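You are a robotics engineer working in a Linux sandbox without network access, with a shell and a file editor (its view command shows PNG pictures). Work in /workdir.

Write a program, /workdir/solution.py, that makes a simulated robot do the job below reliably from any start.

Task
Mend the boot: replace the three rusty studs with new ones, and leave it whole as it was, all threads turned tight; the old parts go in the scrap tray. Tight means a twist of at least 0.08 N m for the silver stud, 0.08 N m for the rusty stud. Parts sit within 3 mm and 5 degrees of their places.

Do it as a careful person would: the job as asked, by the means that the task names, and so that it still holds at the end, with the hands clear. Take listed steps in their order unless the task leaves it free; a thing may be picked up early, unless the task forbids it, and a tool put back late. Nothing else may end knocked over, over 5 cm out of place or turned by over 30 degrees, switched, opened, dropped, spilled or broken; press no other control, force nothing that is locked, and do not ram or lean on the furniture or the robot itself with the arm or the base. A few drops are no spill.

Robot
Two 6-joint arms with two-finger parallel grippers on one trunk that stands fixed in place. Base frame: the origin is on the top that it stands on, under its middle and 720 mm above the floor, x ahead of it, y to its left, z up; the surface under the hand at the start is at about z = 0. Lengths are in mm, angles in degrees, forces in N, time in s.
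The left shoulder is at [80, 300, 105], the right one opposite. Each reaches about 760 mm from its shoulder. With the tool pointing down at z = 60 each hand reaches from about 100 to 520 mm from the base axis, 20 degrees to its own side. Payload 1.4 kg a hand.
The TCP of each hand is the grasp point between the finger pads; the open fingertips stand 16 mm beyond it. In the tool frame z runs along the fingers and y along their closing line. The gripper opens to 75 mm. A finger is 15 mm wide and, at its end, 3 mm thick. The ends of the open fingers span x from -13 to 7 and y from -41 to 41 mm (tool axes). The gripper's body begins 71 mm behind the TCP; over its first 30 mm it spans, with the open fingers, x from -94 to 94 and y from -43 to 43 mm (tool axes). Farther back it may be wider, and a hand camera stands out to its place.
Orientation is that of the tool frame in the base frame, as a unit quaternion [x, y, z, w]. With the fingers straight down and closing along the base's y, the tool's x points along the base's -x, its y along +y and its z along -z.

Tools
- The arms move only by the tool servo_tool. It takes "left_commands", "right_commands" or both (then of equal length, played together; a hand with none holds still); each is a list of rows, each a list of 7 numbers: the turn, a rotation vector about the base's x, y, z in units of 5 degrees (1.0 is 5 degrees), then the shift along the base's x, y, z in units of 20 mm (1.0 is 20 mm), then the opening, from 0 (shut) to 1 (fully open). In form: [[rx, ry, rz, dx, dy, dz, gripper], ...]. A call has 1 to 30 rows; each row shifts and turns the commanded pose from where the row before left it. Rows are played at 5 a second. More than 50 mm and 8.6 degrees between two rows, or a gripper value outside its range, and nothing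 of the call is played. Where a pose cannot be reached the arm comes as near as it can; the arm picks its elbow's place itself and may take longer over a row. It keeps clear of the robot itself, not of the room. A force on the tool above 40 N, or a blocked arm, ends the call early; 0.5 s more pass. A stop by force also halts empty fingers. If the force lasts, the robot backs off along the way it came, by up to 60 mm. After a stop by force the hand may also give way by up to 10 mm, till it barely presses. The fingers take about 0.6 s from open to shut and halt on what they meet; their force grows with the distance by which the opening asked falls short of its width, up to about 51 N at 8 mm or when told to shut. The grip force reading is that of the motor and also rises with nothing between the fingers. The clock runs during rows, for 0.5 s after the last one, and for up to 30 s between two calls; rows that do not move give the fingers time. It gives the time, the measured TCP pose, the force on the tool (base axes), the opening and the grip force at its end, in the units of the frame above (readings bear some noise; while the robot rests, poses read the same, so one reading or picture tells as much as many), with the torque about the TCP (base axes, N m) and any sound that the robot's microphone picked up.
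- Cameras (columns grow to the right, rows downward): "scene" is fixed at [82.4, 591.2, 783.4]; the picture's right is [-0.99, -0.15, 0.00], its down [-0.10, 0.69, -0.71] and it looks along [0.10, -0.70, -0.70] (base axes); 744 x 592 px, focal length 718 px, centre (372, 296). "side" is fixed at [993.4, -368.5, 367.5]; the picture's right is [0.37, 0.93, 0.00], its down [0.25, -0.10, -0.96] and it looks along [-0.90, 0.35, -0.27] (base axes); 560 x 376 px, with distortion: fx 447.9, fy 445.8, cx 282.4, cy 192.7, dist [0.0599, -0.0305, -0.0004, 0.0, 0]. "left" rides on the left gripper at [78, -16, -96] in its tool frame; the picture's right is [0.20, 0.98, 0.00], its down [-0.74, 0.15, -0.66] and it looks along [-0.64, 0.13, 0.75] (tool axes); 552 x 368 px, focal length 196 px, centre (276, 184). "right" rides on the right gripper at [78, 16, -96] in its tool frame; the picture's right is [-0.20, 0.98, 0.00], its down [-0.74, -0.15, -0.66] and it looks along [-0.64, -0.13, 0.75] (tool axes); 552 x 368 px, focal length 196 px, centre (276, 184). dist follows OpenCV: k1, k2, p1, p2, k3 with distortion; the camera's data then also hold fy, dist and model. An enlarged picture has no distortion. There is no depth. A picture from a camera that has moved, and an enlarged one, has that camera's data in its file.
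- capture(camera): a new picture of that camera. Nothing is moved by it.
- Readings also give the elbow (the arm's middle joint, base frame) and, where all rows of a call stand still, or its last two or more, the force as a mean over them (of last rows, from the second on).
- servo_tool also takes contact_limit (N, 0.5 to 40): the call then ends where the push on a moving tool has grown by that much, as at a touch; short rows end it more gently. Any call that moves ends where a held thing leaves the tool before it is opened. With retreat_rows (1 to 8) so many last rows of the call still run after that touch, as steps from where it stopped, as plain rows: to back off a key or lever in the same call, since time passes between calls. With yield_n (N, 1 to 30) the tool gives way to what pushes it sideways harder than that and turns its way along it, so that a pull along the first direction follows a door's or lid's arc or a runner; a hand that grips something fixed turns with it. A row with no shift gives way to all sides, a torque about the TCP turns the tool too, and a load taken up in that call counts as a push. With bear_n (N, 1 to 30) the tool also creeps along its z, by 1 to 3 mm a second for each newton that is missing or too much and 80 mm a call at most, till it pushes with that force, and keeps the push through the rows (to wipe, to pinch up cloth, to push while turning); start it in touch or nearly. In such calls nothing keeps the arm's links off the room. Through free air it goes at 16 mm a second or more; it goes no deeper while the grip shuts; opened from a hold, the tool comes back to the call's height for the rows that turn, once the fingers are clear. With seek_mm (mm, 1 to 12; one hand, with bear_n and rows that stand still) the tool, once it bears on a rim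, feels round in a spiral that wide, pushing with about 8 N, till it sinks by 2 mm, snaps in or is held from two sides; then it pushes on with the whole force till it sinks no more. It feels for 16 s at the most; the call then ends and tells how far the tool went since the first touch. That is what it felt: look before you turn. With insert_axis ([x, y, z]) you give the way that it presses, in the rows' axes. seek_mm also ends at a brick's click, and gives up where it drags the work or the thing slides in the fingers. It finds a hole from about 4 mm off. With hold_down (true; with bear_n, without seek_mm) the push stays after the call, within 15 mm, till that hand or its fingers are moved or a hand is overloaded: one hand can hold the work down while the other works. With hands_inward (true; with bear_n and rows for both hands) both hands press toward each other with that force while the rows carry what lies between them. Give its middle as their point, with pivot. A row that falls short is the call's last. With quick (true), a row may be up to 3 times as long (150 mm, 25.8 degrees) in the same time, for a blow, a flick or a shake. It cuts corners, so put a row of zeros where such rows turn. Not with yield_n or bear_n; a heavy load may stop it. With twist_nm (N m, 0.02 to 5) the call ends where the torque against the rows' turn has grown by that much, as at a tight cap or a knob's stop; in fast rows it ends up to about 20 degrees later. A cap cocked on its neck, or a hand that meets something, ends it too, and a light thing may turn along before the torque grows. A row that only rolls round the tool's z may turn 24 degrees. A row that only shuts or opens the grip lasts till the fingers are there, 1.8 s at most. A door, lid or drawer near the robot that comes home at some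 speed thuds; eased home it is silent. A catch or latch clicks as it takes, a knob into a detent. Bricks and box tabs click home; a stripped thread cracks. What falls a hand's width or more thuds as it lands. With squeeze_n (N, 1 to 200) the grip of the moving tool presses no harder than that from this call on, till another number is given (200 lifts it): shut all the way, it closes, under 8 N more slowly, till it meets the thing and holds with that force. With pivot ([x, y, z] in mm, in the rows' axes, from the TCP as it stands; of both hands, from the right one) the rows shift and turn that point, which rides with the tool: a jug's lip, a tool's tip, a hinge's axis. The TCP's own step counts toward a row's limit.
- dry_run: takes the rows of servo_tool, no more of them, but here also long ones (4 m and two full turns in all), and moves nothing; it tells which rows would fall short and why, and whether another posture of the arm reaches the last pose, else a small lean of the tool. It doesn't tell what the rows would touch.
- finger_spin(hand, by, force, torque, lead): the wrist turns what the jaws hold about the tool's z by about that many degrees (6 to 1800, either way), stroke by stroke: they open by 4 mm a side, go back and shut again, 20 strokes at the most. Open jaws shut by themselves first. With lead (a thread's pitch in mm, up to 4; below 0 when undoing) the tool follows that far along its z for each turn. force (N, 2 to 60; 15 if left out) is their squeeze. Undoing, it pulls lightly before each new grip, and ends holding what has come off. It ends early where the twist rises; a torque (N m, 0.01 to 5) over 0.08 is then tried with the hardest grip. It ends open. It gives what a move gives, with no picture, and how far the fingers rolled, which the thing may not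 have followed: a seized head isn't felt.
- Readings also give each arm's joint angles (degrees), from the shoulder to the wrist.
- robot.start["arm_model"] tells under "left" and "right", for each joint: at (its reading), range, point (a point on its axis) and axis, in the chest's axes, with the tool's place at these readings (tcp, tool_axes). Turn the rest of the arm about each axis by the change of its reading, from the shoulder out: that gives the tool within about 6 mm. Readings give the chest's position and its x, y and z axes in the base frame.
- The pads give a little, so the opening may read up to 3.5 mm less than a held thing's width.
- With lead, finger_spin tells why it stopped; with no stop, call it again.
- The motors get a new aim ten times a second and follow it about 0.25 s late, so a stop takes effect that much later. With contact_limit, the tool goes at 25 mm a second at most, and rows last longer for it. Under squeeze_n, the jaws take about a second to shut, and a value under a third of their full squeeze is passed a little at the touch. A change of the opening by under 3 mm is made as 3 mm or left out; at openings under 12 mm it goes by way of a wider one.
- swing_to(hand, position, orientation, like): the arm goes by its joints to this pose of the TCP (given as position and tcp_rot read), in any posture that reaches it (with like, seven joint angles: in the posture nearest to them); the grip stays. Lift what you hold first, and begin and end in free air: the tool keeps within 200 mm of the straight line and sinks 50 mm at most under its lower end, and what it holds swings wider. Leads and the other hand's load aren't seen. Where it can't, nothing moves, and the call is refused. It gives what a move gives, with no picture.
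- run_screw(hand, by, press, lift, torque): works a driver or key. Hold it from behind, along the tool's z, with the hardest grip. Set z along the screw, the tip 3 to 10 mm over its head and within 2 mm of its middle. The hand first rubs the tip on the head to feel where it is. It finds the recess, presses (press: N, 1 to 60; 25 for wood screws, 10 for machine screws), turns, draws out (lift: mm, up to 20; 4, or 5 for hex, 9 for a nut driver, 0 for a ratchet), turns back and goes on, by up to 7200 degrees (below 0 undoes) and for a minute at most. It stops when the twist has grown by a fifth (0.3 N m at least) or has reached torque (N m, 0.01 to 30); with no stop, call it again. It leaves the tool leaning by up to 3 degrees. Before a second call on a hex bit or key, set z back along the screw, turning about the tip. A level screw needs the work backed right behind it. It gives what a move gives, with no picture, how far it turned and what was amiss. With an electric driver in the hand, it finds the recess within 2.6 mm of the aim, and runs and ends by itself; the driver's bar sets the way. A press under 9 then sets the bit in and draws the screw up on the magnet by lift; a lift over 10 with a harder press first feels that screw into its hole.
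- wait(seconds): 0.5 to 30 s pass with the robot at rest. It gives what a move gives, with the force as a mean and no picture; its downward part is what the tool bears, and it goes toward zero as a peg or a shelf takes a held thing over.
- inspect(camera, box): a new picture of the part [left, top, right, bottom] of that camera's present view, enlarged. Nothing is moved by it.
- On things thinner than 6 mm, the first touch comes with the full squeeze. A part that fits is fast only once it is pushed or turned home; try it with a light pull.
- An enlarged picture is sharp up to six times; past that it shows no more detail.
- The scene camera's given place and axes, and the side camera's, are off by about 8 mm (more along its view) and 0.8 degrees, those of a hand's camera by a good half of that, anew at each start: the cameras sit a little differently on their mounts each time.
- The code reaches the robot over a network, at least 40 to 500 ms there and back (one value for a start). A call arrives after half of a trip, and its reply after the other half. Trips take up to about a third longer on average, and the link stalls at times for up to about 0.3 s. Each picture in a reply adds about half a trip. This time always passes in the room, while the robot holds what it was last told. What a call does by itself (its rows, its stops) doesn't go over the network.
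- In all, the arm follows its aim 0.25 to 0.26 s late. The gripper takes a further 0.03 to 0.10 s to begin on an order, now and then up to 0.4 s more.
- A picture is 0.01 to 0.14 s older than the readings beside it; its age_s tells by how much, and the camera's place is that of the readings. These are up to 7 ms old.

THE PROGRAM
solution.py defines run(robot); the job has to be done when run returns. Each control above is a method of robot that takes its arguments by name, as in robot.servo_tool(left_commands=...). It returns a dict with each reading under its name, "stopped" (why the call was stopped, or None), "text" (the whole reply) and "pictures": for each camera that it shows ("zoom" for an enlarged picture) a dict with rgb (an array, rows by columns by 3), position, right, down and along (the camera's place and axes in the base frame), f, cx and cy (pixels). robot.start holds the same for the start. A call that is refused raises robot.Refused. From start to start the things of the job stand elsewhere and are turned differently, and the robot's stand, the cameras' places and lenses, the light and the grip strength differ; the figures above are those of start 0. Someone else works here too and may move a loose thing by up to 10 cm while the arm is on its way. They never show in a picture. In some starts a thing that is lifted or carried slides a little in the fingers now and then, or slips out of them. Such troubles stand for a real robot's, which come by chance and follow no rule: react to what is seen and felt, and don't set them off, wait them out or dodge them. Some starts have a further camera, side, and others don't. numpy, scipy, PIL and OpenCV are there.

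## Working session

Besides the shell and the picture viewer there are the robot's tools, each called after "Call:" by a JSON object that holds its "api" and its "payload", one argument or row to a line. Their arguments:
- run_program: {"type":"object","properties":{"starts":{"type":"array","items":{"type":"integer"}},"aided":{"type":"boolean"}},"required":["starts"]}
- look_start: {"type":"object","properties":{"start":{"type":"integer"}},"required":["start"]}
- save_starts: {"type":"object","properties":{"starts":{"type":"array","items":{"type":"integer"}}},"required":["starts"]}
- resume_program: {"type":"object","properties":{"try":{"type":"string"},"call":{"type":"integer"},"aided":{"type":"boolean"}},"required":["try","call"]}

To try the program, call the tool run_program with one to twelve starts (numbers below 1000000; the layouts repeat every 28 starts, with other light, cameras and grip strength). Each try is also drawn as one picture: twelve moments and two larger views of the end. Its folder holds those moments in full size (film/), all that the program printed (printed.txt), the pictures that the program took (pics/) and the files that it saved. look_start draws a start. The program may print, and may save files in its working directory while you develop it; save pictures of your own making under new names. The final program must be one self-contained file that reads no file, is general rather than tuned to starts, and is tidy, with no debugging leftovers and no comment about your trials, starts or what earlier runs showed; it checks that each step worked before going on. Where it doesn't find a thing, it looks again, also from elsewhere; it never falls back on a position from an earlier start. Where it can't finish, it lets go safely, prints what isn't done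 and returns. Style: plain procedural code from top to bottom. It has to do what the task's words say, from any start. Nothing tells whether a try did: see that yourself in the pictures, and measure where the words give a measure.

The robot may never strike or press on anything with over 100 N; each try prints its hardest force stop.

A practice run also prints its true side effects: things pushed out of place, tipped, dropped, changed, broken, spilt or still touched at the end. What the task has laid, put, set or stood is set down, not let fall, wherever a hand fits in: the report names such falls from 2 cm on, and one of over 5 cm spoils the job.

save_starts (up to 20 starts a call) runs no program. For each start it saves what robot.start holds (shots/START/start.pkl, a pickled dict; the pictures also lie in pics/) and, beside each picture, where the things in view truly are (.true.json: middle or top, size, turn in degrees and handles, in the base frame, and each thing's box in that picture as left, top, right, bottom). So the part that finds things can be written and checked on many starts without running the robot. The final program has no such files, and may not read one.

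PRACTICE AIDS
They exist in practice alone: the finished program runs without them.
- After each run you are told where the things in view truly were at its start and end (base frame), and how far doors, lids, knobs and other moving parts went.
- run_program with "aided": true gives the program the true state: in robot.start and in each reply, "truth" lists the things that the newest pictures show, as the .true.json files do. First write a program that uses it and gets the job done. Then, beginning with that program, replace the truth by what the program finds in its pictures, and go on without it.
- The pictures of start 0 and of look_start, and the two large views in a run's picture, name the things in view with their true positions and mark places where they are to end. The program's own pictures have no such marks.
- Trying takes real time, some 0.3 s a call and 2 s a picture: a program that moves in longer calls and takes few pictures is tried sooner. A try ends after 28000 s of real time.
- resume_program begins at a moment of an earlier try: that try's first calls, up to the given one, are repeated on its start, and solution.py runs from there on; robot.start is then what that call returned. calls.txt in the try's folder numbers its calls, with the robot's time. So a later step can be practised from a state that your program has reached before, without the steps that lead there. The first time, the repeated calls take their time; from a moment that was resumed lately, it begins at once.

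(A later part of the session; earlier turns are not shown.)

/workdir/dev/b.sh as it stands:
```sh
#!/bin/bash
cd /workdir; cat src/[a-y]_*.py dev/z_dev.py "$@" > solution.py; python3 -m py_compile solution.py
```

View /workdir/runs/038_start456/film.png

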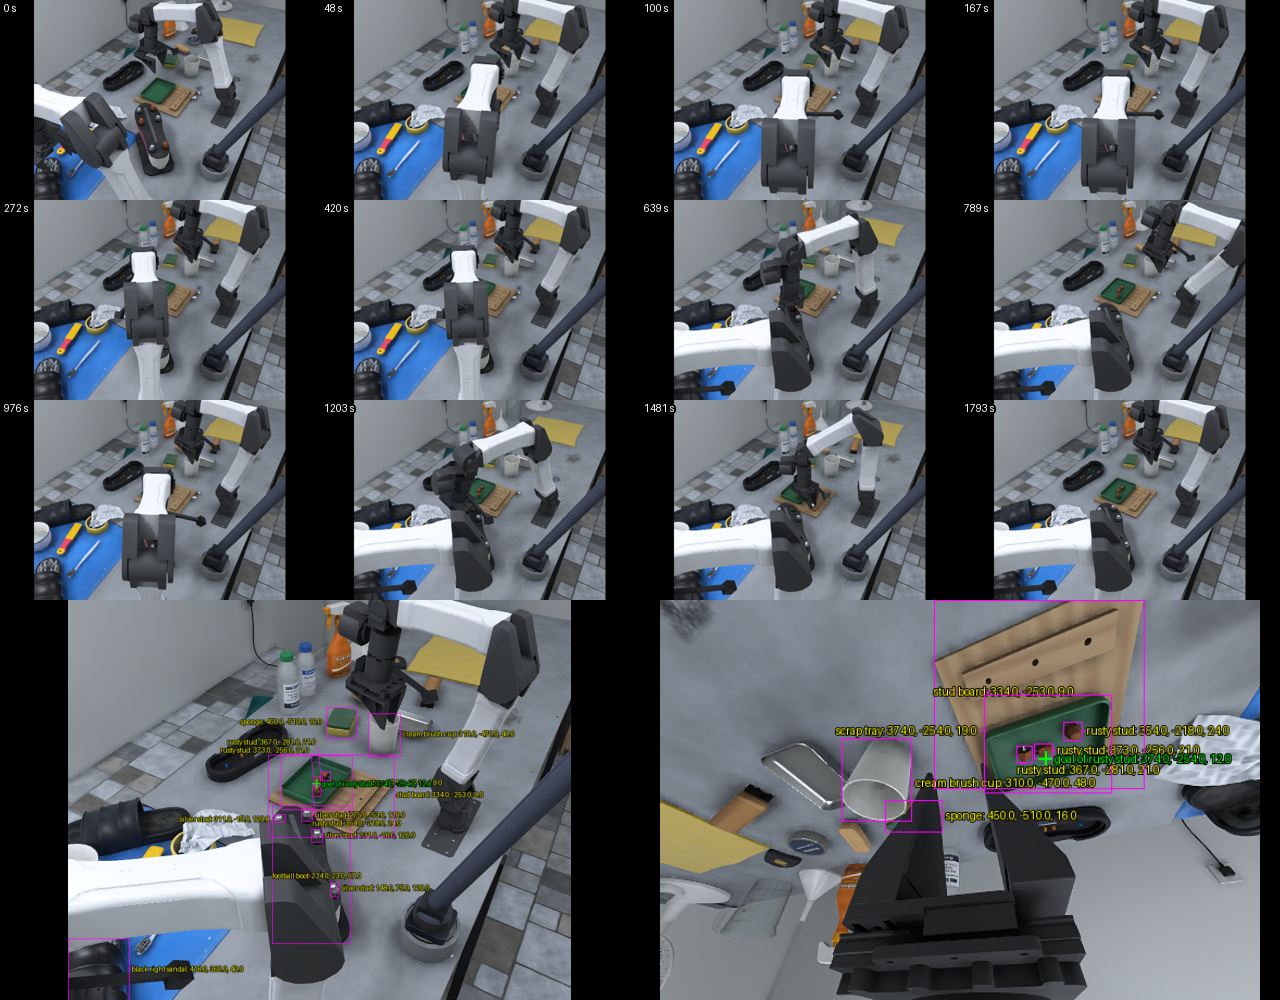

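Call:
{"api": "run_program", "payload": {
  "starts": [460,461,462,463,464,465,466,467,468,469,470,471],
  "aided": false
}}

```text
start 460: the program ran to its end; ended at 1591 s after 910 calls; force stops 0; side effects: none; picture: runs/039_start460/film.png
truly, at the start (base frame, mm): football boot middle [306.0, 18.0, 57.0], turned -89.0 degrees; silver stud middle [432.0, -180.0, 10.0], turned 4.0 degrees; silver stud middle [326.0, 116.0, 120.0], turned -89.0 degrees; silver stud middle [276.0, -7.0, 120.0], turned -89.0 degrees; silver stud middle [207.0, -200.0, 9.0], turned -16.0 degrees; silver stud middle [223.0, -329.0, 9.0], turned -136.0 degrees; silver stud middle [333.0, -63.0, 120.0], turned -89.0 degrees; rusty stud middle [283.0, 116.0, 120.0], turned -89.0 degrees; rusty stud middle [336.0, -6.0, 120.0], turned -89.0 degrees; rusty stud middle [281.0, -64.0, 120.0], turned -89.0 degrees; scrap tray top [426.0, -294.0, 12.0], turned -99.0 degrees; scrap tray middle [426.0, -294.0, 19.0], turned -99.0 degrees; stud board middle [386.0, -288.0, 9.0], turned -99.0 degrees; black right sandal middle [416.0, 360.0, 40.0], turned 136.0 degrees; pale blue toothbrush middle [415.0, 191.0, 7.0], turned 95.0 degrees; cream brush cup middle [310.0, -470.0, 48.0], turned -90.0 degrees
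truly, at the end (base frame, mm): football boot middle [306.0, 18.0, 57.0], turned -89.0 degrees; silver stud middle [281.0, -64.0, 120.0], turned -150.0 degrees; silver stud middle [326.0, 117.0, 120.0], turned -89.0 degrees; silver stud middle [276.0, -7.0, 120.0], turned -89.0 degrees; silver stud middle [336.0, -6.0, 120.0], turned -133.0 degrees; silver stud middle [283.0, 116.0, 120.0], turned 99.0 degrees; silver stud middle [333.0, -63.0, 120.0], turned -89.0 degrees; rusty stud middle [434.0, -285.0, 21.0], turned -96.0 degrees; rusty stud middle [432.0, -324.0, 21.0], turned -160.0 degrees; rusty stud middle [417.0, -252.0, 24.0], turned 21.0 degrees; scrap tray top [426.0, -294.0, 12.0], turned -99.0 degrees; cream brush cup middle [310.0, -470.0, 48.0], turned -90.0 degrees; stud board middle [386.0, -288.0, 9.0], turned -99.0 degrees; scrap tray middle [426.0, -294.0, 19.0], turned -99.0 degrees; black right sandal middle [416.0, 360.0, 40.0], turned 136.0 degrees; sponge middle [450.0, -510.0, 16.0]
The boot is mended.

start 461: the program ran to its end; ended at 1361 s after 894 calls; force stops 0; side effects: none; picture: runs/039_start461/film.png
truly, at the start (base frame, mm): football boot middle [165.0, -2.0, 57.0], turned -78.0 degrees; silver stud middle [245.0, -339.0, 17.0], turned 172.0 degrees; silver stud middle [165.0, 99.0, 120.0], turned -78.0 degrees; silver stud middle [141.0, -32.0, 120.0], turned -78.0 degrees; silver stud middle [444.0, -260.0, 9.0], turned 141.0 degrees; silver stud middle [334.0, -205.0, 9.0], turned -75.0 degrees; silver stud middle [208.0, -76.0, 120.0], turned -78.0 degrees; rusty stud middle [123.0, 90.0, 120.0], turned -78.0 degrees; rusty stud middle [200.0, -19.0, 120.0], turned -78.0 degrees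; rusty stud middle [157.0, -87.0, 120.0], turned -78.0 degrees; scrap tray top [370.0, -380.0, 12.0], turned -114.0 degrees; black right sandal middle [416.0, 260.0, 40.0], turned 136.0 degrees; scrap tray middle [370.0, -380.0, 19.0], turned -114.0 degrees; stud board middle [347.0, -372.0, 9.0], turned -114.0 degrees; cotton swab middle [568.0, 389.0, 27.0], turned -74.0 degrees; cotton swab middle [565.0, 396.0, 23.0], turned -99.0 degrees
truly, at the end (base frame, mm): football boot middle [165.0, -3.0, 57.0], turned -79.0 degrees; silver stud middle [200.0, -21.0, 120.0], turned -161.0 degrees; silver stud middle [167.0, 98.0, 120.0], turned -79.0 degrees; silver stud middle [141.0, -33.0, 120.0], turned -79.0 degrees; silver stud middle [156.0, -88.0, 120.0], turned 145.0 degrees; silver stud middle [125.0, 90.0, 120.0], turned -123.0 degrees; silver stud middle [207.0, -78.0, 120.0], turned -79.0 degrees; rusty stud middle [384.0, -390.0, 21.0], turned -89.0 degrees; rusty stud middle [386.0, -342.0, 24.0], turned 106.0 degrees; rusty stud middle [339.0, -407.0, 24.0], turned 47.0 degrees; scrap tray top [370.0, -380.0, 12.0], turned -114.0 degrees; stud board middle [347.0, -372.0, 9.0], turned -114.0 degrees; scrap tray middle [370.0, -380.0, 19.0], turned -114.0 degrees; cream brush cup middle [310.0, -570.0, 48.0], turned -90.0 degrees; black right sandal middle [416.0, 260.0, 40.0], turned 136.0 degrees; clear swab tub middle [585.0, 392.0, 35.0], turned -90.0 degrees
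truly, parts that move: steel pump dish slides from 0 (shut) to 6 (open) mm: -0 at the start, -0 to -0 on the way, -0 at the end
put_in: the right hand could not go where it was sent
put_in: the stud did not find its hole
The boot is mended.

start 462: the program ran to its end; ended at 1590 s after 871 calls; force stops 1, the hardest at 40 N; side effects: none; picture: runs/039_start462/film.png
truly, at the start (base frame, mm): football boot middle [171.0, 33.0, 57.0], turned -103.0 degrees; silver stud middle [335.0, -344.0, 17.0], turned 147.0 degrees; silver stud middle [214.0, 124.0, 120.0], turned -103.0 degrees; silver stud middle [136.0, 15.0, 120.0], turned -103.0 degrees; silver stud middle [397.0, -139.0, 9.0], turned -92.0 degrees; silver stud middle [279.0, -194.0, 17.0], turned 161.0 degrees; silver stud middle [179.0, -52.0, 120.0], turned -103.0 degrees; rusty stud middle [172.0, 134.0, 120.0], turned -103.0 degrees; rusty stud middle [195.0, 2.0, 120.0], turned -103.0 degrees; rusty stud middle [128.0, -41.0, 120.0], turned -103.0 degrees; scrap tray top [428.0, -305.0, 12.0], turned 99.0 degrees; scrap tray middle [428.0, -305.0, 19.0], turned 99.0 degrees; stud board middle [394.0, -248.0, 9.0], turned -84.0 degrees; black right sandal middle [416.0, 360.0, 40.0], turned 136.0 degrees; pale blue toothbrush middle [415.0, 191.0, 7.0], turned 95.0 degrees; cream brush cup middle [310.0, -470.0, 48.0], turned -90.0 degrees
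truly, at the end (base frame, mm): football boot middle [167.0, 21.0, 57.0], turned -101.0 degrees; silver stud middle [165.0, 122.0, 120.0], turned 173.0 degrees; silver stud middle [207.0, 113.0, 120.0], turned -101.0 degrees; silver stud middle [133.0, 2.0, 120.0], turned -101.0 degrees; silver stud middle [192.0, -9.0, 120.0], turned -150.0 degrees; silver stud middle [126.0, -54.0, 120.0], turned -120.0 degrees; silver stud middle [177.0, -64.0, 120.0], turned -101.0 degrees; rusty stud middle [428.0, -297.0, 21.0], turned 173.0 degrees; rusty stud middle [420.0, -349.0, 24.0], turned 159.0 degrees; rusty stud middle [458.0, -257.0, 21.0], turned 144.0 degrees; scrap tray top [428.0, -305.0, 12.0], turned 99.0 degrees; cream brush cup middle [310.0, -470.0, 48.0], turned -90.0 degrees; stud board middle [394.0, -248.0, 9.0], turned -84.0 degrees; scrap tray middle [428.0, -305.0, 19.0], turned 99.0 degrees; black right sandal middle [416.0, 360.0, 40.0], turned 136.0 degrees; sponge middle [450.0, -510.0, 16.0]
put_in: the right hand could not go where it was sent
put_in: a stud is not where it was seen
put_in: stopped in row 4 (right hand): the force on the tool passed its limit at 40 N (the readings are from after the stop); the commanded pose is now the measured one
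put_in: the right hand fell short of its place
put_in: the right hand fell short of its place
put_in: stopped in row 3 (right hand): the held thing left the tool; the commanded pose is now the measured one
The boot is mended.

start 463: the program ran to its end; ended at 1352 s after 847 calls; force stops 0; side effects: none; picture: runs/039_start463/film.png
truly, at the start (base frame, mm): football boot middle [177.0, 43.0, 57.0], turned -76.0 degrees; silver stud middle [206.0, -227.0, 9.0], turned -99.0 degrees; silver stud middle [173.0, 143.0, 120.0], turned -76.0 degrees; silver stud middle [154.0, 11.0, 120.0], turned -76.0 degrees; silver stud middle [244.0, -170.0, 17.0], turned 69.0 degrees; silver stud middle [220.0, -139.0, 9.0], turned 62.0 degrees; silver stud middle [222.0, -30.0, 120.0], turned -76.0 degrees; rusty stud middle [132.0, 133.0, 120.0], turned -76.0 degrees; rusty stud middle [212.0, 26.0, 120.0], turned -76.0 degrees; rusty stud middle [172.0, -43.0, 120.0], turned -76.0 degrees; scrap tray top [367.0, -178.0, 12.0], turned -13.0 degrees; black right sandal middle [416.0, 360.0, 40.0], turned 136.0 degrees; stud board middle [335.0, -255.0, 9.0], turned -90.0 degrees; pale blue toothbrush middle [415.0, 191.0, 7.0], turned 95.0 degrees; scrap tray middle [367.0, -178.0, 19.0], turned -13.0 degrees; black sandal sole middle [567.0, -230.0, 15.0], turned -72.0 degrees
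truly, at the end (base frame, mm): football boot middle [178.0, 43.0, 57.0], turned -75.0 degrees; silver stud middle [213.0, 27.0, 120.0], turned 115.0 degrees; silver stud middle [173.0, 144.0, 120.0], turned -75.0 degrees; silver stud middle [155.0, 12.0, 120.0], turned -75.0 degrees; silver stud middle [174.0, -42.0, 120.0], turned -165.0 degrees; silver stud middle [132.0, 133.0, 120.0], turned -125.0 degrees; silver stud middle [224.0, -29.0, 120.0], turned -75.0 degrees; rusty stud middle [382.0, -200.0, 21.0], turned 68.0 degrees; rusty stud middle [353.0, -149.0, 21.0], turned -36.0 degrees; rusty stud middle [407.0, -175.0, 21.0], turned 100.0 degrees; scrap tray top [368.0, -177.0, 12.0], turned -12.0 degrees; cream brush cup middle [310.0, -470.0, 48.0], turned -90.0 degrees; stud board middle [336.0, -254.0, 9.0], turned -90.0 degrees; black right sandal middle [416.0, 360.0, 40.0], turned 136.0 degrees; scrap tray middle [368.0, -177.0, 19.0], turned -12.0 degrees; sponge middle [450.0, -510.0, 16.0]
put_in: the right hand could not go where it was sent
The boot is mended.

start 464: the program ran to its end; ended at 1487 s after 776 calls; force stops 0; side effects: none; picture: runs/039_start464/film.png
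truly, at the start (base frame, mm): football boot middle [182.0, 17.0, 57.0], turned -81.0 degrees; silver stud middle [285.0, -200.0, 9.0], turned -120.0 degrees; silver stud middle [187.0, 118.0, 120.0], turned -81.0 degrees; silver stud middle [156.0, -12.0, 120.0], turned -81.0 degrees; silver stud middle [247.0, -428.0, 17.0], turned 95.0 degrees; silver stud middle [321.0, -474.0, 9.0], turned -112.0 degrees; silver stud middle [221.0, -59.0, 120.0], turned -81.0 degrees; rusty stud middle [145.0, 111.0, 120.0], turned -81.0 degrees; rusty stud middle [216.0, -2.0, 120.0], turned -81.0 degrees; rusty stud middle [170.0, -68.0, 120.0], turned -81.0 degrees; scrap tray top [399.0, -307.0, 12.0], turned -164.0 degrees; black right sandal middle [416.0, 260.0, 40.0], turned 136.0 degrees; scrap tray middle [399.0, -307.0, 19.0], turned -164.0 degrees; stud board middle [350.0, -356.0, 9.0], turned -88.0 degrees; cotton swab middle [567.0, 384.0, 21.0], turned -66.0 degrees; pale blue toothbrush middle [415.0, 91.0, 7.0], turned 95.0 degrees
truly, at the end (base frame, mm): football boot middle [182.0, 18.0, 57.0], turned -81.0 degrees; silver stud middle [145.0, 112.0, 120.0], turned 141.0 degrees; silver stud middle [188.0, 118.0, 120.0], turned -81.0 degrees; silver stud middle [156.0, -11.0, 120.0], turned -81.0 degrees; silver stud middle [169.0, -67.0, 120.0], turned -165.0 degrees; silver stud middle [216.0, -2.0, 120.0], turned -142.0 degrees; silver stud middle [221.0, -59.0, 120.0], turned -81.0 degrees; rusty stud middle [385.0, -326.0, 21.0], turned -3.0 degrees; rusty stud middle [407.0, -311.0, 21.0], turned 82.0 degrees; rusty stud middle [437.0, -278.0, 24.0], turned 59.0 degrees; scrap tray top [399.0, -307.0, 12.0], turned -164.0 degrees; stud board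 middle [350.0, -356.0, 9.0], turned -88.0 degrees; scrap tray middle [399.0, -307.0, 19.0], turned -164.0 degrees; cream brush cup middle [310.0, -570.0, 48.0], turned -90.0 degrees; black right sandal middle [416.0, 260.0, 40.0], turned 136.0 degrees; white wipe middle [475.0, -91.0, 30.0], its own corners [[470.0, -13.0, 26.0], [408.0, -155.0, 2.0], [522.0, -179.0, 0.0], [494.0, -19.0, 24.0]], 58% lying open
The boot is mended.

start 465: the program ran to its end; ended at 1741 s after 1091 calls; force stops 0; side effects: none; picture: runs/039_start465/film.png
truly, at the start (base frame, mm): football boot middle [130.0, -30.0, 57.0], turned -82.0 degrees; silver stud middle [200.0, -263.0, 9.0], turned -31.0 degrees; silver stud middle [138.0, 71.0, 120.0], turned -82.0 degrees; silver stud middle [104.0, -58.0, 120.0], turned -82.0 degrees; silver stud middle [358.0, -223.0, 17.0], turned -168.0 degrees; silver stud middle [239.0, -432.0, 9.0], turned -25.0 degrees; silver stud middle [167.0, -107.0, 120.0], turned -82.0 degrees; rusty stud middle [96.0, 65.0, 120.0], turned -82.0 degrees; rusty stud middle [163.0, -50.0, 120.0], turned -82.0 degrees; rusty stud middle [115.0, -114.0, 120.0], turned -82.0 degrees; scrap tray top [370.0, -338.0, 12.0], turned -107.0 degrees; black right sandal middle [416.0, 310.0, 40.0], turned 136.0 degrees; scrap tray middle [370.0, -338.0, 19.0], turned -107.0 degrees; stud board middle [335.0, -305.0, 9.0], turned -90.0 degrees; pale blue toothbrush middle [415.0, 141.0, 7.0], turned 95.0 degrees; black sandal sole middle [573.0, -287.0, 15.0], turned -75.0 degrees
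truly, at the end (base frame, mm): football boot middle [129.0, -29.0, 57.0], turned -81.0 degrees; silver stud middle [162.0, -48.0, 120.0], turned -122.0 degrees; silver stud middle [135.0, 72.0, 120.0], turned -81.0 degrees; silver stud middle [103.0, -57.0, 120.0], turned -81.0 degrees; silver stud middle [115.0, -113.0, 120.0], turned -77.0 degrees; silver stud middle [93.0, 65.0, 120.0], turned -49.0 degrees; silver stud middle [167.0, -105.0, 120.0], turned -81.0 degrees; rusty stud middle [382.0, -357.0, 21.0], turned 158.0 degrees; rusty stud middle [348.0, -304.0, 21.0], turned 72.0 degrees; rusty stud middle [396.0, -299.0, 21.0], turned 25.0 degrees; scrap tray top [370.0, -338.0, 12.0], turned -107.0 degrees; stud board middle [335.0, -304.0, 9.0], turned -90.0 degrees; scrap tray middle [370.0, -338.0, 19.0], turned -107.0 degrees; cream brush cup middle [310.0, -520.0, 48.0], turned -90.0 degrees; black right sandal middle [416.0, 310.0, 40.0], turned 136.0 degrees; sponge middle [450.0, -560.0, 16.0]
truly, parts that move: steel pump dish slides from 0 (shut) to 6 (open) mm: -0 at the start, -0 to -0 on the way, -0 at the end
put_in: the stud sits badly in the fingers
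put_in: the stud has turned in the fingers
The boot is mended.

start 466: the program ran to its end; ended at 1758 s after 1207 calls; force stops 1, the hardest at 40 N; side effects: none; picture: runs/039_start466/film.png
truly, at the start (base frame, mm): football boot middle [134.0, 44.0, 57.0], turned -94.0 degrees; silver stud middle [371.0, -158.0, 9.0], turned 105.0 degrees; silver stud middle [163.0, 141.0, 120.0], turned -94.0 degrees; silver stud middle [103.0, 22.0, 120.0], turned -94.0 degrees; silver stud middle [223.0, -154.0, 9.0], turned 134.0 degrees; silver stud middle [210.0, -192.0, 9.0], turned -47.0 degrees; silver stud middle [155.0, -39.0, 120.0], turned -94.0 degrees; rusty stud middle [120.0, 144.0, 120.0], turned -94.0 degrees; rusty stud middle [163.0, 17.0, 120.0], turned -94.0 degrees; rusty stud middle [103.0, -36.0, 120.0], turned -94.0 degrees; scrap tray top [356.0, -320.0, 12.0], turned 11.0 degrees; scrap tray middle [356.0, -320.0, 19.0], turned 11.0 degrees; black right sandal middle [416.0, 360.0, 40.0], turned 136.0 degrees; stud board middle [327.0, -274.0, 9.0], turned -95.0 degrees; pale blue toothbrush middle [415.0, 191.0, 7.0], turned 95.0 degrees; cream brush cup middle [310.0, -470.0, 48.0], turned -90.0 degrees
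truly, at the end (base frame, mm): football boot middle [134.0, 45.0, 57.0], turned -94.0 degrees; silver stud middle [103.0, -34.0, 120.0], turned 25.0 degrees; silver stud middle [163.0, 142.0, 120.0], turned -94.0 degrees; silver stud middle [103.0, 23.0, 120.0], turned -94.0 degrees; silver stud middle [120.0, 145.0, 120.0], turned 180.0 degrees; silver stud middle [163.0, 18.0, 120.0], turned -57.0 degrees; silver stud middle [155.0, -38.0, 120.0], turned -94.0 degrees; rusty stud middle [360.0, -323.0, 21.0], turned -133.0 degrees; rusty stud middle [316.0, -307.0, 24.0], turned 116.0 degrees; rusty stud middle [379.0, -289.0, 21.0], turned 24.0 degrees; scrap tray top [356.0, -320.0, 12.0], turned 11.0 degrees; scrap tray middle [356.0, -320.0, 19.0], turned 11.0 degrees; stud board middle [327.0, -274.0, 9.0], turned -95.0 degrees; cream brush cup middle [310.0, -470.0, 48.0], turned -90.0 degrees; black right sandal middle [416.0, 360.0, 40.0], turned 136.0 degrees; sponge middle [450.0, -510.0, 16.0]
truly, parts that move: steel pump dish slides from 0 (shut) to 6 (open) mm: -0 at the start, -0 to -0 on the way, -0 at the end
put_in: stopped in row 1 (right hand): the force on the tool passed its limit at 40 N (the readings are from after the stop); the commanded pose is now the measured one
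The boot is mended.

start 467: the program ran to its end; ended at 1831 s after 1038 calls; force stops 0; side effects: none; picture: runs/039_start467/film.png
truly, at the start (base frame, mm): football boot middle [131.0, 11.0, 57.0], turned -96.0 degrees; silver stud middle [239.0, -259.0, 17.0], turned -174.0 degrees; silver stud middle [162.0, 107.0, 120.0], turned -96.0 degrees; silver stud middle [99.0, -11.0, 120.0], turned -96.0 degrees; silver stud middle [314.0, -169.0, 9.0], turned 53.0 degrees; silver stud middle [269.0, -155.0, 9.0], turned -65.0 degrees; silver stud middle [149.0, -73.0, 120.0], turned -96.0 degrees; rusty stud middle [120.0, 111.0, 120.0], turned -96.0 degrees; rusty stud middle [159.0, -17.0, 120.0], turned -96.0 degrees; rusty stud middle [97.0, -68.0, 120.0], turned -96.0 degrees; scrap tray top [318.0, -326.0, 12.0], turned -91.0 degrees; black right sandal middle [366.0, 310.0, 40.0], turned 136.0 degrees; scrap tray middle [318.0, -326.0, 19.0], turned -91.0 degrees; stud board middle [278.0, -326.0, 9.0], turned -91.0 degrees; black sandal sole middle [529.0, -332.0, 15.0], turned -99.0 degrees; steel pump dish middle [580.0, 292.0, 95.0], slid to -0.0 (shut 0.0, open 6.0)
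truly, at the end (base frame, mm): football boot middle [131.0, 11.0, 57.0], turned -96.0 degrees; silver stud middle [159.0, -16.0, 120.0], turned -128.0 degrees; silver stud middle [162.0, 107.0, 120.0], turned -96.0 degrees; silver stud middle [99.0, -11.0, 120.0], turned -96.0 degrees; silver stud middle [97.0, -68.0, 120.0], turned -94.0 degrees; silver stud middle [206.0, -350.0, 27.0], turned -51.0 degrees; silver stud middle [149.0, -73.0, 120.0], turned -96.0 degrees; rusty stud middle [305.0, -339.0, 21.0], turned 22.0 degrees; rusty stud middle [304.0, -286.0, 24.0], turned 115.0 degrees; rusty stud middle [337.0, -370.0, 24.0], turned 114.0 degrees; scrap tray top [318.0, -326.0, 12.0], turned -91.0 degrees; stud board middle [278.0, -326.0, 9.0], turned -91.0 degrees; scrap tray middle [318.0, -326.0, 19.0], turned -91.0 degrees; black right sandal middle [366.0, 310.0, 40.0], turned 136.0 degrees; cream brush cup middle [260.0, -520.0, 48.0], turned -90.0 degrees; sponge middle [400.0, -560.0, 16.0]
truly, parts that move: steel pump dish slides from 0 (shut) to 6 (open) mm: -0 at the start, -0 to -0 on the way, -0 at the end
put_in: the right hand could not go where it was sent
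put_in: the right hand could not go where it was sent
put_in: the right hand could not go where it was sent
put_in: the right hand could not go where it was sent
put_in: the right hand could not go where it was sent
put_in: the right hand could not go where it was sent
put_in: the right hand could not go where it was sent
put_in: the right hand could not go where it was sent
put_in: the fingers did not get round a stud
Not done: seat 1 has no tight new stud

start 468: the program ran to its end; ended at 1334 s after 789 calls; force stops 0; side effects: none; picture: runs/039_start468/film.png
truly, at the start (base frame, mm): football boot middle [209.0, 42.0, 57.0], turned -96.0 degrees; silver stud middle [229.0, -312.0, 17.0], turned 65.0 degrees; silver stud middle [240.0, 138.0, 120.0], turned -96.0 degrees; silver stud middle [177.0, 21.0, 120.0], turned -96.0 degrees; silver stud middle [202.0, -202.0, 9.0], turned -119.0 degrees; silver stud middle [314.0, -377.0, 9.0], turned 140.0 degrees; silver stud middle [227.0, -41.0, 120.0], turned -96.0 degrees; rusty stud middle [197.0, 143.0, 120.0], turned -96.0 degrees; rusty stud middle [237.0, 15.0, 120.0], turned -96.0 degrees; rusty stud middle [175.0, -36.0, 120.0], turned -96.0 degrees; scrap tray top [375.0, -255.0, 12.0], turned -90.0 degrees; scrap tray middle [375.0, -255.0, 19.0], turned -90.0 degrees; black right sandal middle [416.0, 360.0, 40.0], turned 136.0 degrees; stud board middle [335.0, -255.0, 9.0], turned -90.0 degrees; pale blue toothbrush middle [415.0, 191.0, 7.0], turned 95.0 degrees; black sandal sole middle [567.0, -286.0, 15.0], turned -77.0 degrees
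truly, at the end (base frame, mm): football boot middle [209.0, 42.0, 57.0], turned -96.0 degrees; silver stud middle [175.0, -36.0, 120.0], turned -143.0 degrees; silver stud middle [240.0, 138.0, 120.0], turned -96.0 degrees; silver stud middle [177.0, 21.0, 120.0], turned -96.0 degrees; silver stud middle [237.0, 15.0, 120.0], turned -86.0 degrees; silver stud middle [197.0, 142.0, 120.0], turned -138.0 degrees; silver stud middle [227.0, -41.0, 120.0], turned -96.0 degrees; rusty stud middle [368.0, -245.0, 21.0], turned 94.0 degrees; rusty stud middle [384.0, -287.0, 21.0], turned 179.0 degrees; rusty stud middle [392.0, -214.0, 21.0], turned 52.0 degrees; scrap tray top [375.0, -255.0, 12.0], turned -90.0 degrees; stud board middle [335.0, -254.0, 9.0], turned -90.0 degrees; cream brush cup middle [310.0, -470.0, 48.0], turned -90.0 degrees; scrap tray middle [375.0, -255.0, 19.0], turned -90.0 degrees; black right sandal middle [416.0, 360.0, 40.0], turned 136.0 degrees; sponge middle [450.0, -510.0, 16.0]
The boot is mended.

start 469: the program ran to its end; ended at 1379 s after 880 calls; force stops 0; side effects: none; picture: runs/039_start469/film.png
truly, at the start (base frame, mm): football boot middle [145.0, 48.0, 57.0], turned -78.0 degrees; silver stud middle [234.0, -168.0, 9.0], turned -152.0 degrees; silver stud middle [145.0, 149.0, 120.0], turned -78.0 degrees; silver stud middle [121.0, 18.0, 120.0], turned -78.0 degrees; silver stud middle [331.0, -122.0, 9.0], turned 104.0 degrees; silver stud middle [327.0, -151.0, 9.0], turned 100.0 degrees; silver stud middle [187.0, -26.0, 120.0], turned -78.0 degrees; rusty stud middle [103.0, 140.0, 120.0], turned -78.0 degrees; rusty stud middle [179.0, 31.0, 120.0], turned -78.0 degrees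; rusty stud middle [136.0, -37.0, 120.0], turned -78.0 degrees; scrap tray top [399.0, -255.0, 12.0], turned 79.0 degrees; scrap tray middle [399.0, -255.0, 19.0], turned 79.0 degrees; black right sandal middle [416.0, 360.0, 40.0], turned 136.0 degrees; stud board middle [374.0, -272.0, 9.0], turned -88.0 degrees; pale blue toothbrush middle [415.0, 191.0, 7.0], turned 95.0 degrees; cream brush cup middle [310.0, -470.0, 48.0], turned -90.0 degrees
truly, at the end (base frame, mm): football boot middle [144.0, 48.0, 57.0], turned -78.0 degrees; silver stud middle [103.0, 140.0, 120.0], turned -54.0 degrees; silver stud middle [145.0, 149.0, 120.0], turned -78.0 degrees; silver stud middle [120.0, 18.0, 120.0], turned -78.0 degrees; silver stud middle [178.0, 31.0, 120.0], turned -114.0 degrees; silver stud middle [135.0, -37.0, 120.0], turned 31.0 degrees; silver stud middle [186.0, -26.0, 120.0], turned -78.0 degrees; rusty stud middle [380.0, -238.0, 21.0], turned 97.0 degrees; rusty stud middle [412.0, -285.0, 21.0], turned -142.0 degrees; rusty stud middle [408.0, -235.0, 21.0], turned 71.0 degrees; scrap tray top [399.0, -255.0, 12.0], turned 79.0 degrees; cream brush cup middle [310.0, -470.0, 48.0], turned -90.0 degrees; stud board middle [374.0, -272.0, 9.0], turned -88.0 degrees; black right sandal middle [416.0, 360.0, 40.0], turned 136.0 degrees; scrap tray middle [399.0, -255.0, 19.0], turned 79.0 degrees; sponge middle [450.0, -510.0, 16.0]
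truly, parts that move: steel pump dish slides from 0 (shut) to 6 (open) mm: -0 at the start, -0 to -0 on the way, -0 at the end
The boot is mended.

start 470: the program ran to its end; ended at 1321 s after 820 calls; force stops 0; side effects: none; picture: runs/039_start470/film.png
truly, at the start (base frame, mm): football boot middle [217.0, 30.0, 57.0], turned -91.0 degrees; silver stud middle [250.0, -338.0, 17.0], turned -146.0 degrees; silver stud middle [241.0, 128.0, 120.0], turned -91.0 degrees; silver stud middle [187.0, 6.0, 120.0], turned -91.0 degrees; silver stud middle [241.0, -398.0, 9.0], turned -31.0 degrees; silver stud middle [317.0, -383.0, 9.0], turned 14.0 degrees; silver stud middle [241.0, -52.0, 120.0], turned -91.0 degrees; rusty stud middle [198.0, 129.0, 120.0], turned -91.0 degrees; rusty stud middle [247.0, 5.0, 120.0], turned -91.0 degrees; rusty stud middle [189.0, -51.0, 120.0], turned -91.0 degrees; scrap tray top [356.0, -230.0, 12.0], turned -84.0 degrees; black right sandal middle [416.0, 360.0, 40.0], turned 136.0 degrees; scrap tray middle [356.0, -230.0, 19.0], turned -84.0 degrees; pale blue toothbrush middle [415.0, 191.0, 7.0], turned 95.0 degrees; stud board middle [316.0, -234.0, 9.0], turned -84.0 degrees; black sandal sole middle [570.0, -269.0, 15.0], turned -89.0 degrees
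truly, at the end (base frame, mm): football boot middle [218.0, 30.0, 57.0], turned -91.0 degrees; silver stud middle [190.0, -51.0, 120.0], turned -135.0 degrees; silver stud middle [242.0, 128.0, 120.0], turned -91.0 degrees; silver stud middle [187.0, 6.0, 120.0], turned -91.0 degrees; silver stud middle [247.0, 4.0, 120.0], turned 127.0 degrees; silver stud middle [199.0, 129.0, 120.0], turned -171.0 degrees; silver stud middle [241.0, -52.0, 120.0], turned -91.0 degrees; rusty stud middle [348.0, -229.0, 21.0], turned 168.0 degrees; rusty stud middle [346.0, -272.0, 24.0], turned 133.0 degrees; rusty stud middle [356.0, -181.0, 21.0], turned 64.0 degrees; scrap tray top [356.0, -230.0, 12.0], turned -84.0 degrees; cream brush cup middle [310.0, -470.0, 48.0], turned -90.0 degrees; stud board middle [316.0, -234.0, 9.0], turned -84.0 degrees; scrap tray middle [356.0, -230.0, 19.0], turned -84.0 degrees; black right sandal middle [416.0, 360.0, 40.0], turned 136.0 degrees; sponge middle [450.0, -510.0, 16.0]
The boot is mended.

start 471: the program ran to its end; ended at 1347 s after 738 calls; force stops 0; side effects: none; picture: runs/039_start471/film.png
truly, at the start (base frame, mm): football boot middle [176.0, 22.0, 57.0], turned -67.0 degrees; silver stud middle [209.0, -191.0, 9.0], turned 103.0 degrees; silver stud middle [157.0, 121.0, 120.0], turned -67.0 degrees; silver stud middle [158.0, -13.0, 120.0], turned -67.0 degrees; silver stud middle [254.0, -410.0, 9.0], turned -10.0 degrees; silver stud middle [383.0, -113.0, 9.0], turned 15.0 degrees; silver stud middle [233.0, -43.0, 120.0], turned -67.0 degrees; rusty stud middle [117.0, 103.0, 120.0], turned -67.0 degrees; rusty stud middle [213.0, 11.0, 120.0], turned -67.0 degrees; rusty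 stud middle [185.0, -63.0, 120.0], turned -67.0 degrees; scrap tray top [372.0, -271.0, 12.0], turned -91.0 degrees; scrap tray middle [372.0, -271.0, 19.0], turned -91.0 degrees; black right sandal middle [416.0, 360.0, 40.0], turned 136.0 degrees; stud board middle [332.0, -270.0, 9.0], turned -91.0 degrees; pale blue toothbrush middle [415.0, 191.0, 7.0], turned 95.0 degrees; cream brush cup middle [310.0, -470.0, 48.0], turned -90.0 degrees
truly, at the end (base frame, mm): football boot middle [176.0, 21.0, 57.0], turned -67.0 degrees; silver stud middle [184.0, -64.0, 120.0], turned 177.0 degrees; silver stud middle [157.0, 120.0, 120.0], turned -67.0 degrees; silver stud middle [158.0, -13.0, 120.0], turned -67.0 degrees; silver stud middle [213.0, 11.0, 120.0], turned -7.0 degrees; silver stud middle [117.0, 104.0, 120.0], turned -118.0 degrees; silver stud middle [232.0, -43.0, 120.0], turned -67.0 degrees; rusty stud middle [365.0, -269.0, 21.0], turned 99.0 degrees; rusty stud middle [355.0, -311.0, 24.0], turned 65.0 degrees; rusty stud middle [382.0, -232.0, 21.0], turned 63.0 degrees; scrap tray top [372.0, -271.0, 12.0], turned -91.0 degrees; stud board middle [332.0, -270.0, 9.0], turned -91.0 degrees; cream brush cup middle [310.0, -470.0, 48.0], turned -90.0 degrees; scrap tray middle [372.0, -271.0, 19.0], turned -91.0 degrees; black right sandal middle [416.0, 360.0, 40.0], turned 136.0 degrees; sponge middle [450.0, -510.0, 16.0]
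truly, parts that move: steel pump dish slides from 0 (shut) to 6 (open) mm: -0 at the start, -0 to -0 on the way, -0 at the end
The boot is mended.
```

```bash
cd /workdir; for s in 461 462 463 466 467; do echo "== $s: $(grep swing_to runs/039_start$s/calls.txt | awk '{printf "%s(%ds) ", $1, $2}')"; done; ls runs/039_start467/pics | head -6; ls runs/039_start467/pics | wc -l; cat dev/v.py; cat dev/z_dev.py
```

```text
== 461: 278(473s) 297(496s) 315(518s) 468(753s) 483(776s) 525(843s) 759(1145s) 
== 462: 95(205s) 100(211s) 363(678s) 530(970s) 722(1324s) 766(1397s) 780(1411s) 782(1414s) 
== 463: 483(799s) 490(807s) 
== 466: 495(728s) 728(1063s) 
== 467: 357(659s) 384(701s) 419(757s) 452(815s) 483(868s) 488(878s) 502(894s) 507(904s) 515(915s) 774(1369s) 899(1589s) 
000_left.json
000_left.png
000_right.json
000_right.png
000_scene.json
000_scene.png
576
# usage: v.py run cols scale n n n ...   (draws boot/board edges as believed on whole pictures)
from g import *
run,cols,sc=sys.argv[1],int(sys.argv[2]),float(sys.argv[3]); ims=[]
for n in sys.argv[4:]:
    pic=pk(run,int(n.rstrip('bBh'))); im=bgr(pic,n)
    if n[-1]=='b': draw(pic,visible(pic,boot_model,BOOT['p'],BOOT['R']),im)
    if n[-1]=='B':
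        spot(BOARD,pic); spot(TRAY,pic); draw(pic,visible(pic,board_model,BOARD['p'],BOARD['R']),im); draw(pic,visible(pic,tray_model,TRAY['p'],TRAY['R']),im,(0,0,255))
    if n[-1]=='h':
        measure_held.__globals__['look']=lambda *a: pic
        measure_held(); draw(pic,visible(pic,stud_model,*held_pose()),im)
    ims.append(im)
sheet(ims,cols,scale=sc)


# ======== development only ========
import pickle, builtins, time, os, functools, traceback
np.set_printoptions(precision=1, suppress=True, linewidth=220)
DEV = dict(calls=0, depth=0, truth={}, t0=time.time())
def log(*a):
    with open('log.txt', 'a') as f:
        builtins.print(f"{DEV['calls']:4d} {STATE.get('reading', {}).get('time', 0):6.0f}", ' ' * DEV['depth'], *a, file=f)
def print(*a):
    log('PRINT', *a); DEV['troubles'] = DEV.get('troubles', 0) + 1
    if str(a[0]).startswith(('Not done', 'The boot is')): builtins.print(f"[{DEV['calls']}] troubles {DEV['troubles'] - 1}:", *a)
    elif DEV['troubles'] > 30: raise RuntimeError('too many troubles')
def _plain(x):
    if isinstance(x, dict): return {k: _plain(v) for k, v in x.items() if k not in ('robot', 'reading') and not (isinstance(k, tuple) and k[0] == 'gradient')}
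    if callable(x): return ('FUNC', x.__name__)
    return x
def _live(x):
    if isinstance(x, dict): return {k: _live(v) for k, v in x.items()}
    if isinstance(x, tuple) and len(x) == 2 and isinstance(x[0], str) and x[0] == 'FUNC': return globals()[x[1]]
    return x
def snapshot():
    return dict(_plain(dict(STATE=STATE, ARM=ARM, BOOT=BOOT, BOARD=BOARD, TRAY=TRAY)), reading={k: v for k, v in STATE['reading'].items() if k not in ('pictures', 'arm_model')})
def save_state():
    os.makedirs('st', exist_ok=True); pickle.dump(snapshot(), open(f"st/{DEV['calls']:04d}.pkl", 'wb'))
def load_state(robot, run, n):
    d = pickle.load(open(f'/workdir/runs/{run}/st/{n:04d}.pkl', 'rb'))
    for name in ('STATE', 'ARM', 'BOOT', 'BOARD', 'TRAY'): globals()[name].update(_live(d[name]))
    STATE.update(robot=robot, reading=d['reading']); DEV['calls'] = n
def brief(x):
    if isinstance(x, dict):
        if 'rgb' in x: return 'pic'
        if 'name' in x: return x['name']
        if 'greatest' in x and DEV.get('plan') is x: return 'plan'
        if 'greatest' in x: DEV['plan'] = x
        return '{' + ' '.join(f'{k}={brief(v)}' for k, v in x.items() if k not in ('neighbours',)) + '}'
    if isinstance(x, np.ndarray) and x.shape == (3, 3): return f'<y{heading(x[:, 1]) - 90:.0f} z{np.round(x[:, 2], 2).tolist()}>'.replace(', ', ',')
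    if isinstance(x, np.ndarray): return str(np.round(x, 1).tolist()).replace(', ', ',') if x.size < 13 else f'arr{x.shape}'
    if isinstance(x, (list, tuple)): return '(' + ', '.join(brief(v) for v in x) + ')' if len(x) < 9 else f'list{len(x)}'
    if isinstance(x, (float, np.floating)): return f'{x:.2f}'
    return getattr(x, '__name__', str(x))
def show(h, tag=''):
    r = STATE['reading']; p, R = tool(h)
    return f"{tag} {h[0]} {brief(p)} {brief(R)} F{r[h + '_force']} Tz{r[h + '_wrist_torque'][2]} w{r[h + '_grip_width']} g{r[h + '_finger_force']} {r.get('stopped') or ''}"
def true_stud(p):
    T = [t for t in DEV['truth'].get('now', []) if t['name'].endswith(' stud')]
    if not T: return ''
    t = min(T, key=lambda t: np.linalg.norm(np.array(t['centre']) - p))
    if np.linalg.norm(np.array(t['centre']) - p) > 30: return 'TRUE none'
    return f"TRUE {t['name'][:-5]} {t['centre']} yaw{t['yaw']} tilt{t['tilt']} z{t['foot_top_z']}"
_call = call
def call(name, **k):
    try: r = _call(name, **k)
    except Trouble:
        log('REFUSED', name); raise
    DEV['calls'] += 1
    if r.get('truth'): DEV['truth']['now'] = r['truth']
    if r.get('stopped'): log('STOP', r['stopped'][:150])
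    snd = [s for s in r.get('text', '').split('\n') if 'sound' in s.lower() or 'heard' in s.lower()]
    if snd: log('SOUND', snd)
    odd = [s[:200] for s in r.get('text', '').split('\n') if 'reach' in s or 'blocked' in s or 'leant' in s or 'touch' in s]
    if odd and name == 'servo_tool': log('ODD', odd)
    return r
_look = look
def look(hand, *a, **k):
    pic = _look(hand, *a, **k); os.makedirs('pk', exist_ok=True)
    d = _plain(pic); d['rgb'] = cv2.imencode('.png', pic['rgb'])[1]; d['hidden'] = cv2.imencode('.png', pic['hidden'])[1]
    pickle.dump(dict(d, hand=hand, state=snapshot(), truth=DEV['truth'].get('now')), open(f"pk/{DEV['calls']:04d}.pkl", 'wb'))
    return pic
def trace(name, enter=False, after=None, save=False):
    if name not in globals(): return
    f = globals()[name]
    @functools.wraps(f)
    def g(*a, **k):
        head = f"{name}({', '.join(brief(x) for x in a)})"
        if save: save_state()
        if enter: log('>', head); DEV['depth'] += 1
        t = time.process_time()
        try: r = f(*a, **k)
        finally:
            if enter: DEV['depth'] -= 1
        t = time.process_time() - t
        if not enter or r is not None: log(('< ' + name) if enter else head, '=', brief(r), after(r, *a) if after else '', f'cpu{t:.0f}' if t > 1.5 and not enter else '')
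        return r
    globals()[name] = g
for _n in 'get_bearings take_out gather_scrap put_in clear_hands unscrew screw_in stand_in_hole draw_out put_in_tray pick_up lay_down find_loose'.split(): trace(_n, True, save=True)
for _n in 'turn_boot view_tray begin_strokes holds_twist find set_down'.split(): trace(_n, True)
for _n in 'turn_needed calibrate_camera plan_grip plan_laying plan_standing'.split(): trace(_n)
trace('spot', after=lambda r, t, pic: brief(t['p']))
trace('lying_stud', after=lambda r, *a: true_stud(r['p']))
trace('seated_stud', after=lambda r, h, k, o: true_stud(seat(k, 6)))
trace('measure_held', after=lambda r: brief(STATE['held']) + ' world ' + brief(held_pose()) + true_stud(held_pose()[0]))
trace('comes_out', after=lambda r, k: show('right', '->'))
trace('roll', after=lambda r, plan, *a: show(plan['hand'], '->'))
for _n in 'go_over move shut settle'.split(): trace(_n, after=lambda r, h, *a: show(h, '->'))
trace('stroke', after=lambda r, plan, *a: 'out%.2f ' % plan['out'] + true_stud(seat(plan['k'], 6)))
_reset = reset_aim
def reset_aim(hand):
    before, p = lag(hand), tool(hand)[0]; _reset(hand); log('reset', hand, brief(before), '->', brief(lag(hand)), 'moved', brief(tool(hand)[0] - p), STATE['reading'].get('stopped') or '')
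_refind = refind
def refind(picture):
    r = _refind(picture)
    if r[3] is not None: log('refind q%.2f' % r[2], 'd', brief(r[0] - BOOT['p']), brief(rotvec(r[1] @ BOOT['R'].T)))
    return r
_spot_cup = spot_cups
def spot_cups(picture):
    n = brief(STATE['cups']); _spot_cup(picture)
    if n != brief(STATE['cups']): log('cups', brief(STATE['cups']))
_run = run
def run(robot):
    try: main(robot)
    except Exception:
        log(traceback.format_exc()); builtins.print(DEV['calls'], traceback.format_exc()[-200:])
    save_state(); log('END real', round(time.time() - DEV['t0']), 'cpu', round(time.process_time()))
main = _run
```

```bash
cd /workdir; cat runs/039_start467/pics/000_right.json | head -c 500; echo; sed -n '345,360p;376,386p;476,520p' runs/039_start467/calls.txt | awk '{printf "%s:%s ", $1, substr($4,1,3)}'; echo; ls runs/039_start467/pics | grep png | sed -n '95,165p' | tr '\n' ' '
```

```text
{"position": [322.8, -279.1, 218.1], "right": [0.2087, 0.978, 0.0058], "down": [0.7502, -0.1639, 0.6407], "along": [0.6275, -0.1294, -0.7678], "f": 196.1, "cx": 276.0, "cy": 184.0, "age_s": 0.048}
345:ser 346:ser 347:ser 348:cap 349:ser 350:cap 351:ins 352:ser 353:cap 354:ins 355:ser 356:ser 357:swi 358:ins 359:ser 360:ins 376:ser 377:ser 378:ser 379:ins 380:ser 381:ser 382:ins 383:ser 384:swi 385:ser 386:cap 476:ser 477:ins 478:cap 479:ser 480:ins 481:cap 482:ser 483:swi 484:ser 485:cap 486:ins 487:ser 488:swi 489:ser 490:cap 491:ins 492:ser 493:ins 494:cap 495:ser 496:ins 497:cap 498:ser 499:ins 500:cap 501:ser 502:swi 503:ser 504:cap 505:ins 506:ser 507:swi 508:ser 509:cap 510:ins 511:ser 512:ins 513:cap 514:ser 515:swi 516:ser 517:ser 518:cap 519:ins 520:ser 
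359_right.png 366_right.png 373_right.png 381_right.png 382_zoom.png 384_right.png 394_right.png 396_right.png 397_zoom.png 399_right.png 400_zoom.png 405_zoom.png 407_zoom.png 413_zoom.png 415_right.png 416_zoom.png 427_zoom.png 430_zoom.png 434_right.png 435_zoom.png 437_right.png 438_zoom.png 441_zoom.png 443_zoom.png 450_zoom.png 452_right.png 453_zoom.png 463_zoom.png 466_zoom.png 471_right.png 472_zoom.png 473_zoom.png 475_right.png 476_zoom.png 479_zoom.png 481_zoom.png 487_zoom.png 489_right.png 490_zoom.png 500_zoom.png 505_right.png 506_zoom.png 508_right.png 509_zoom.png 512_zoom.png 514_zoom.png 523_zoom.png 526_right.png 527_zoom.png 529_zoom.png 530_right.png 532_zoom.png 533_right.png 537_right.png 538_zoom.png 542_right.png 543_zoom.png 545_zoom.png 546_right.png 548_zoom.png 549_right.png 552_zoom.png 553_right.png 557_right.png 558_zoom.png 562_right.png 563_zoom.png 565_zoom.png 566_right.png 571_right.png 572_zoom.png 
```

```bash
cd /workdir; dev/b.sh
```

```text
(no output)
```

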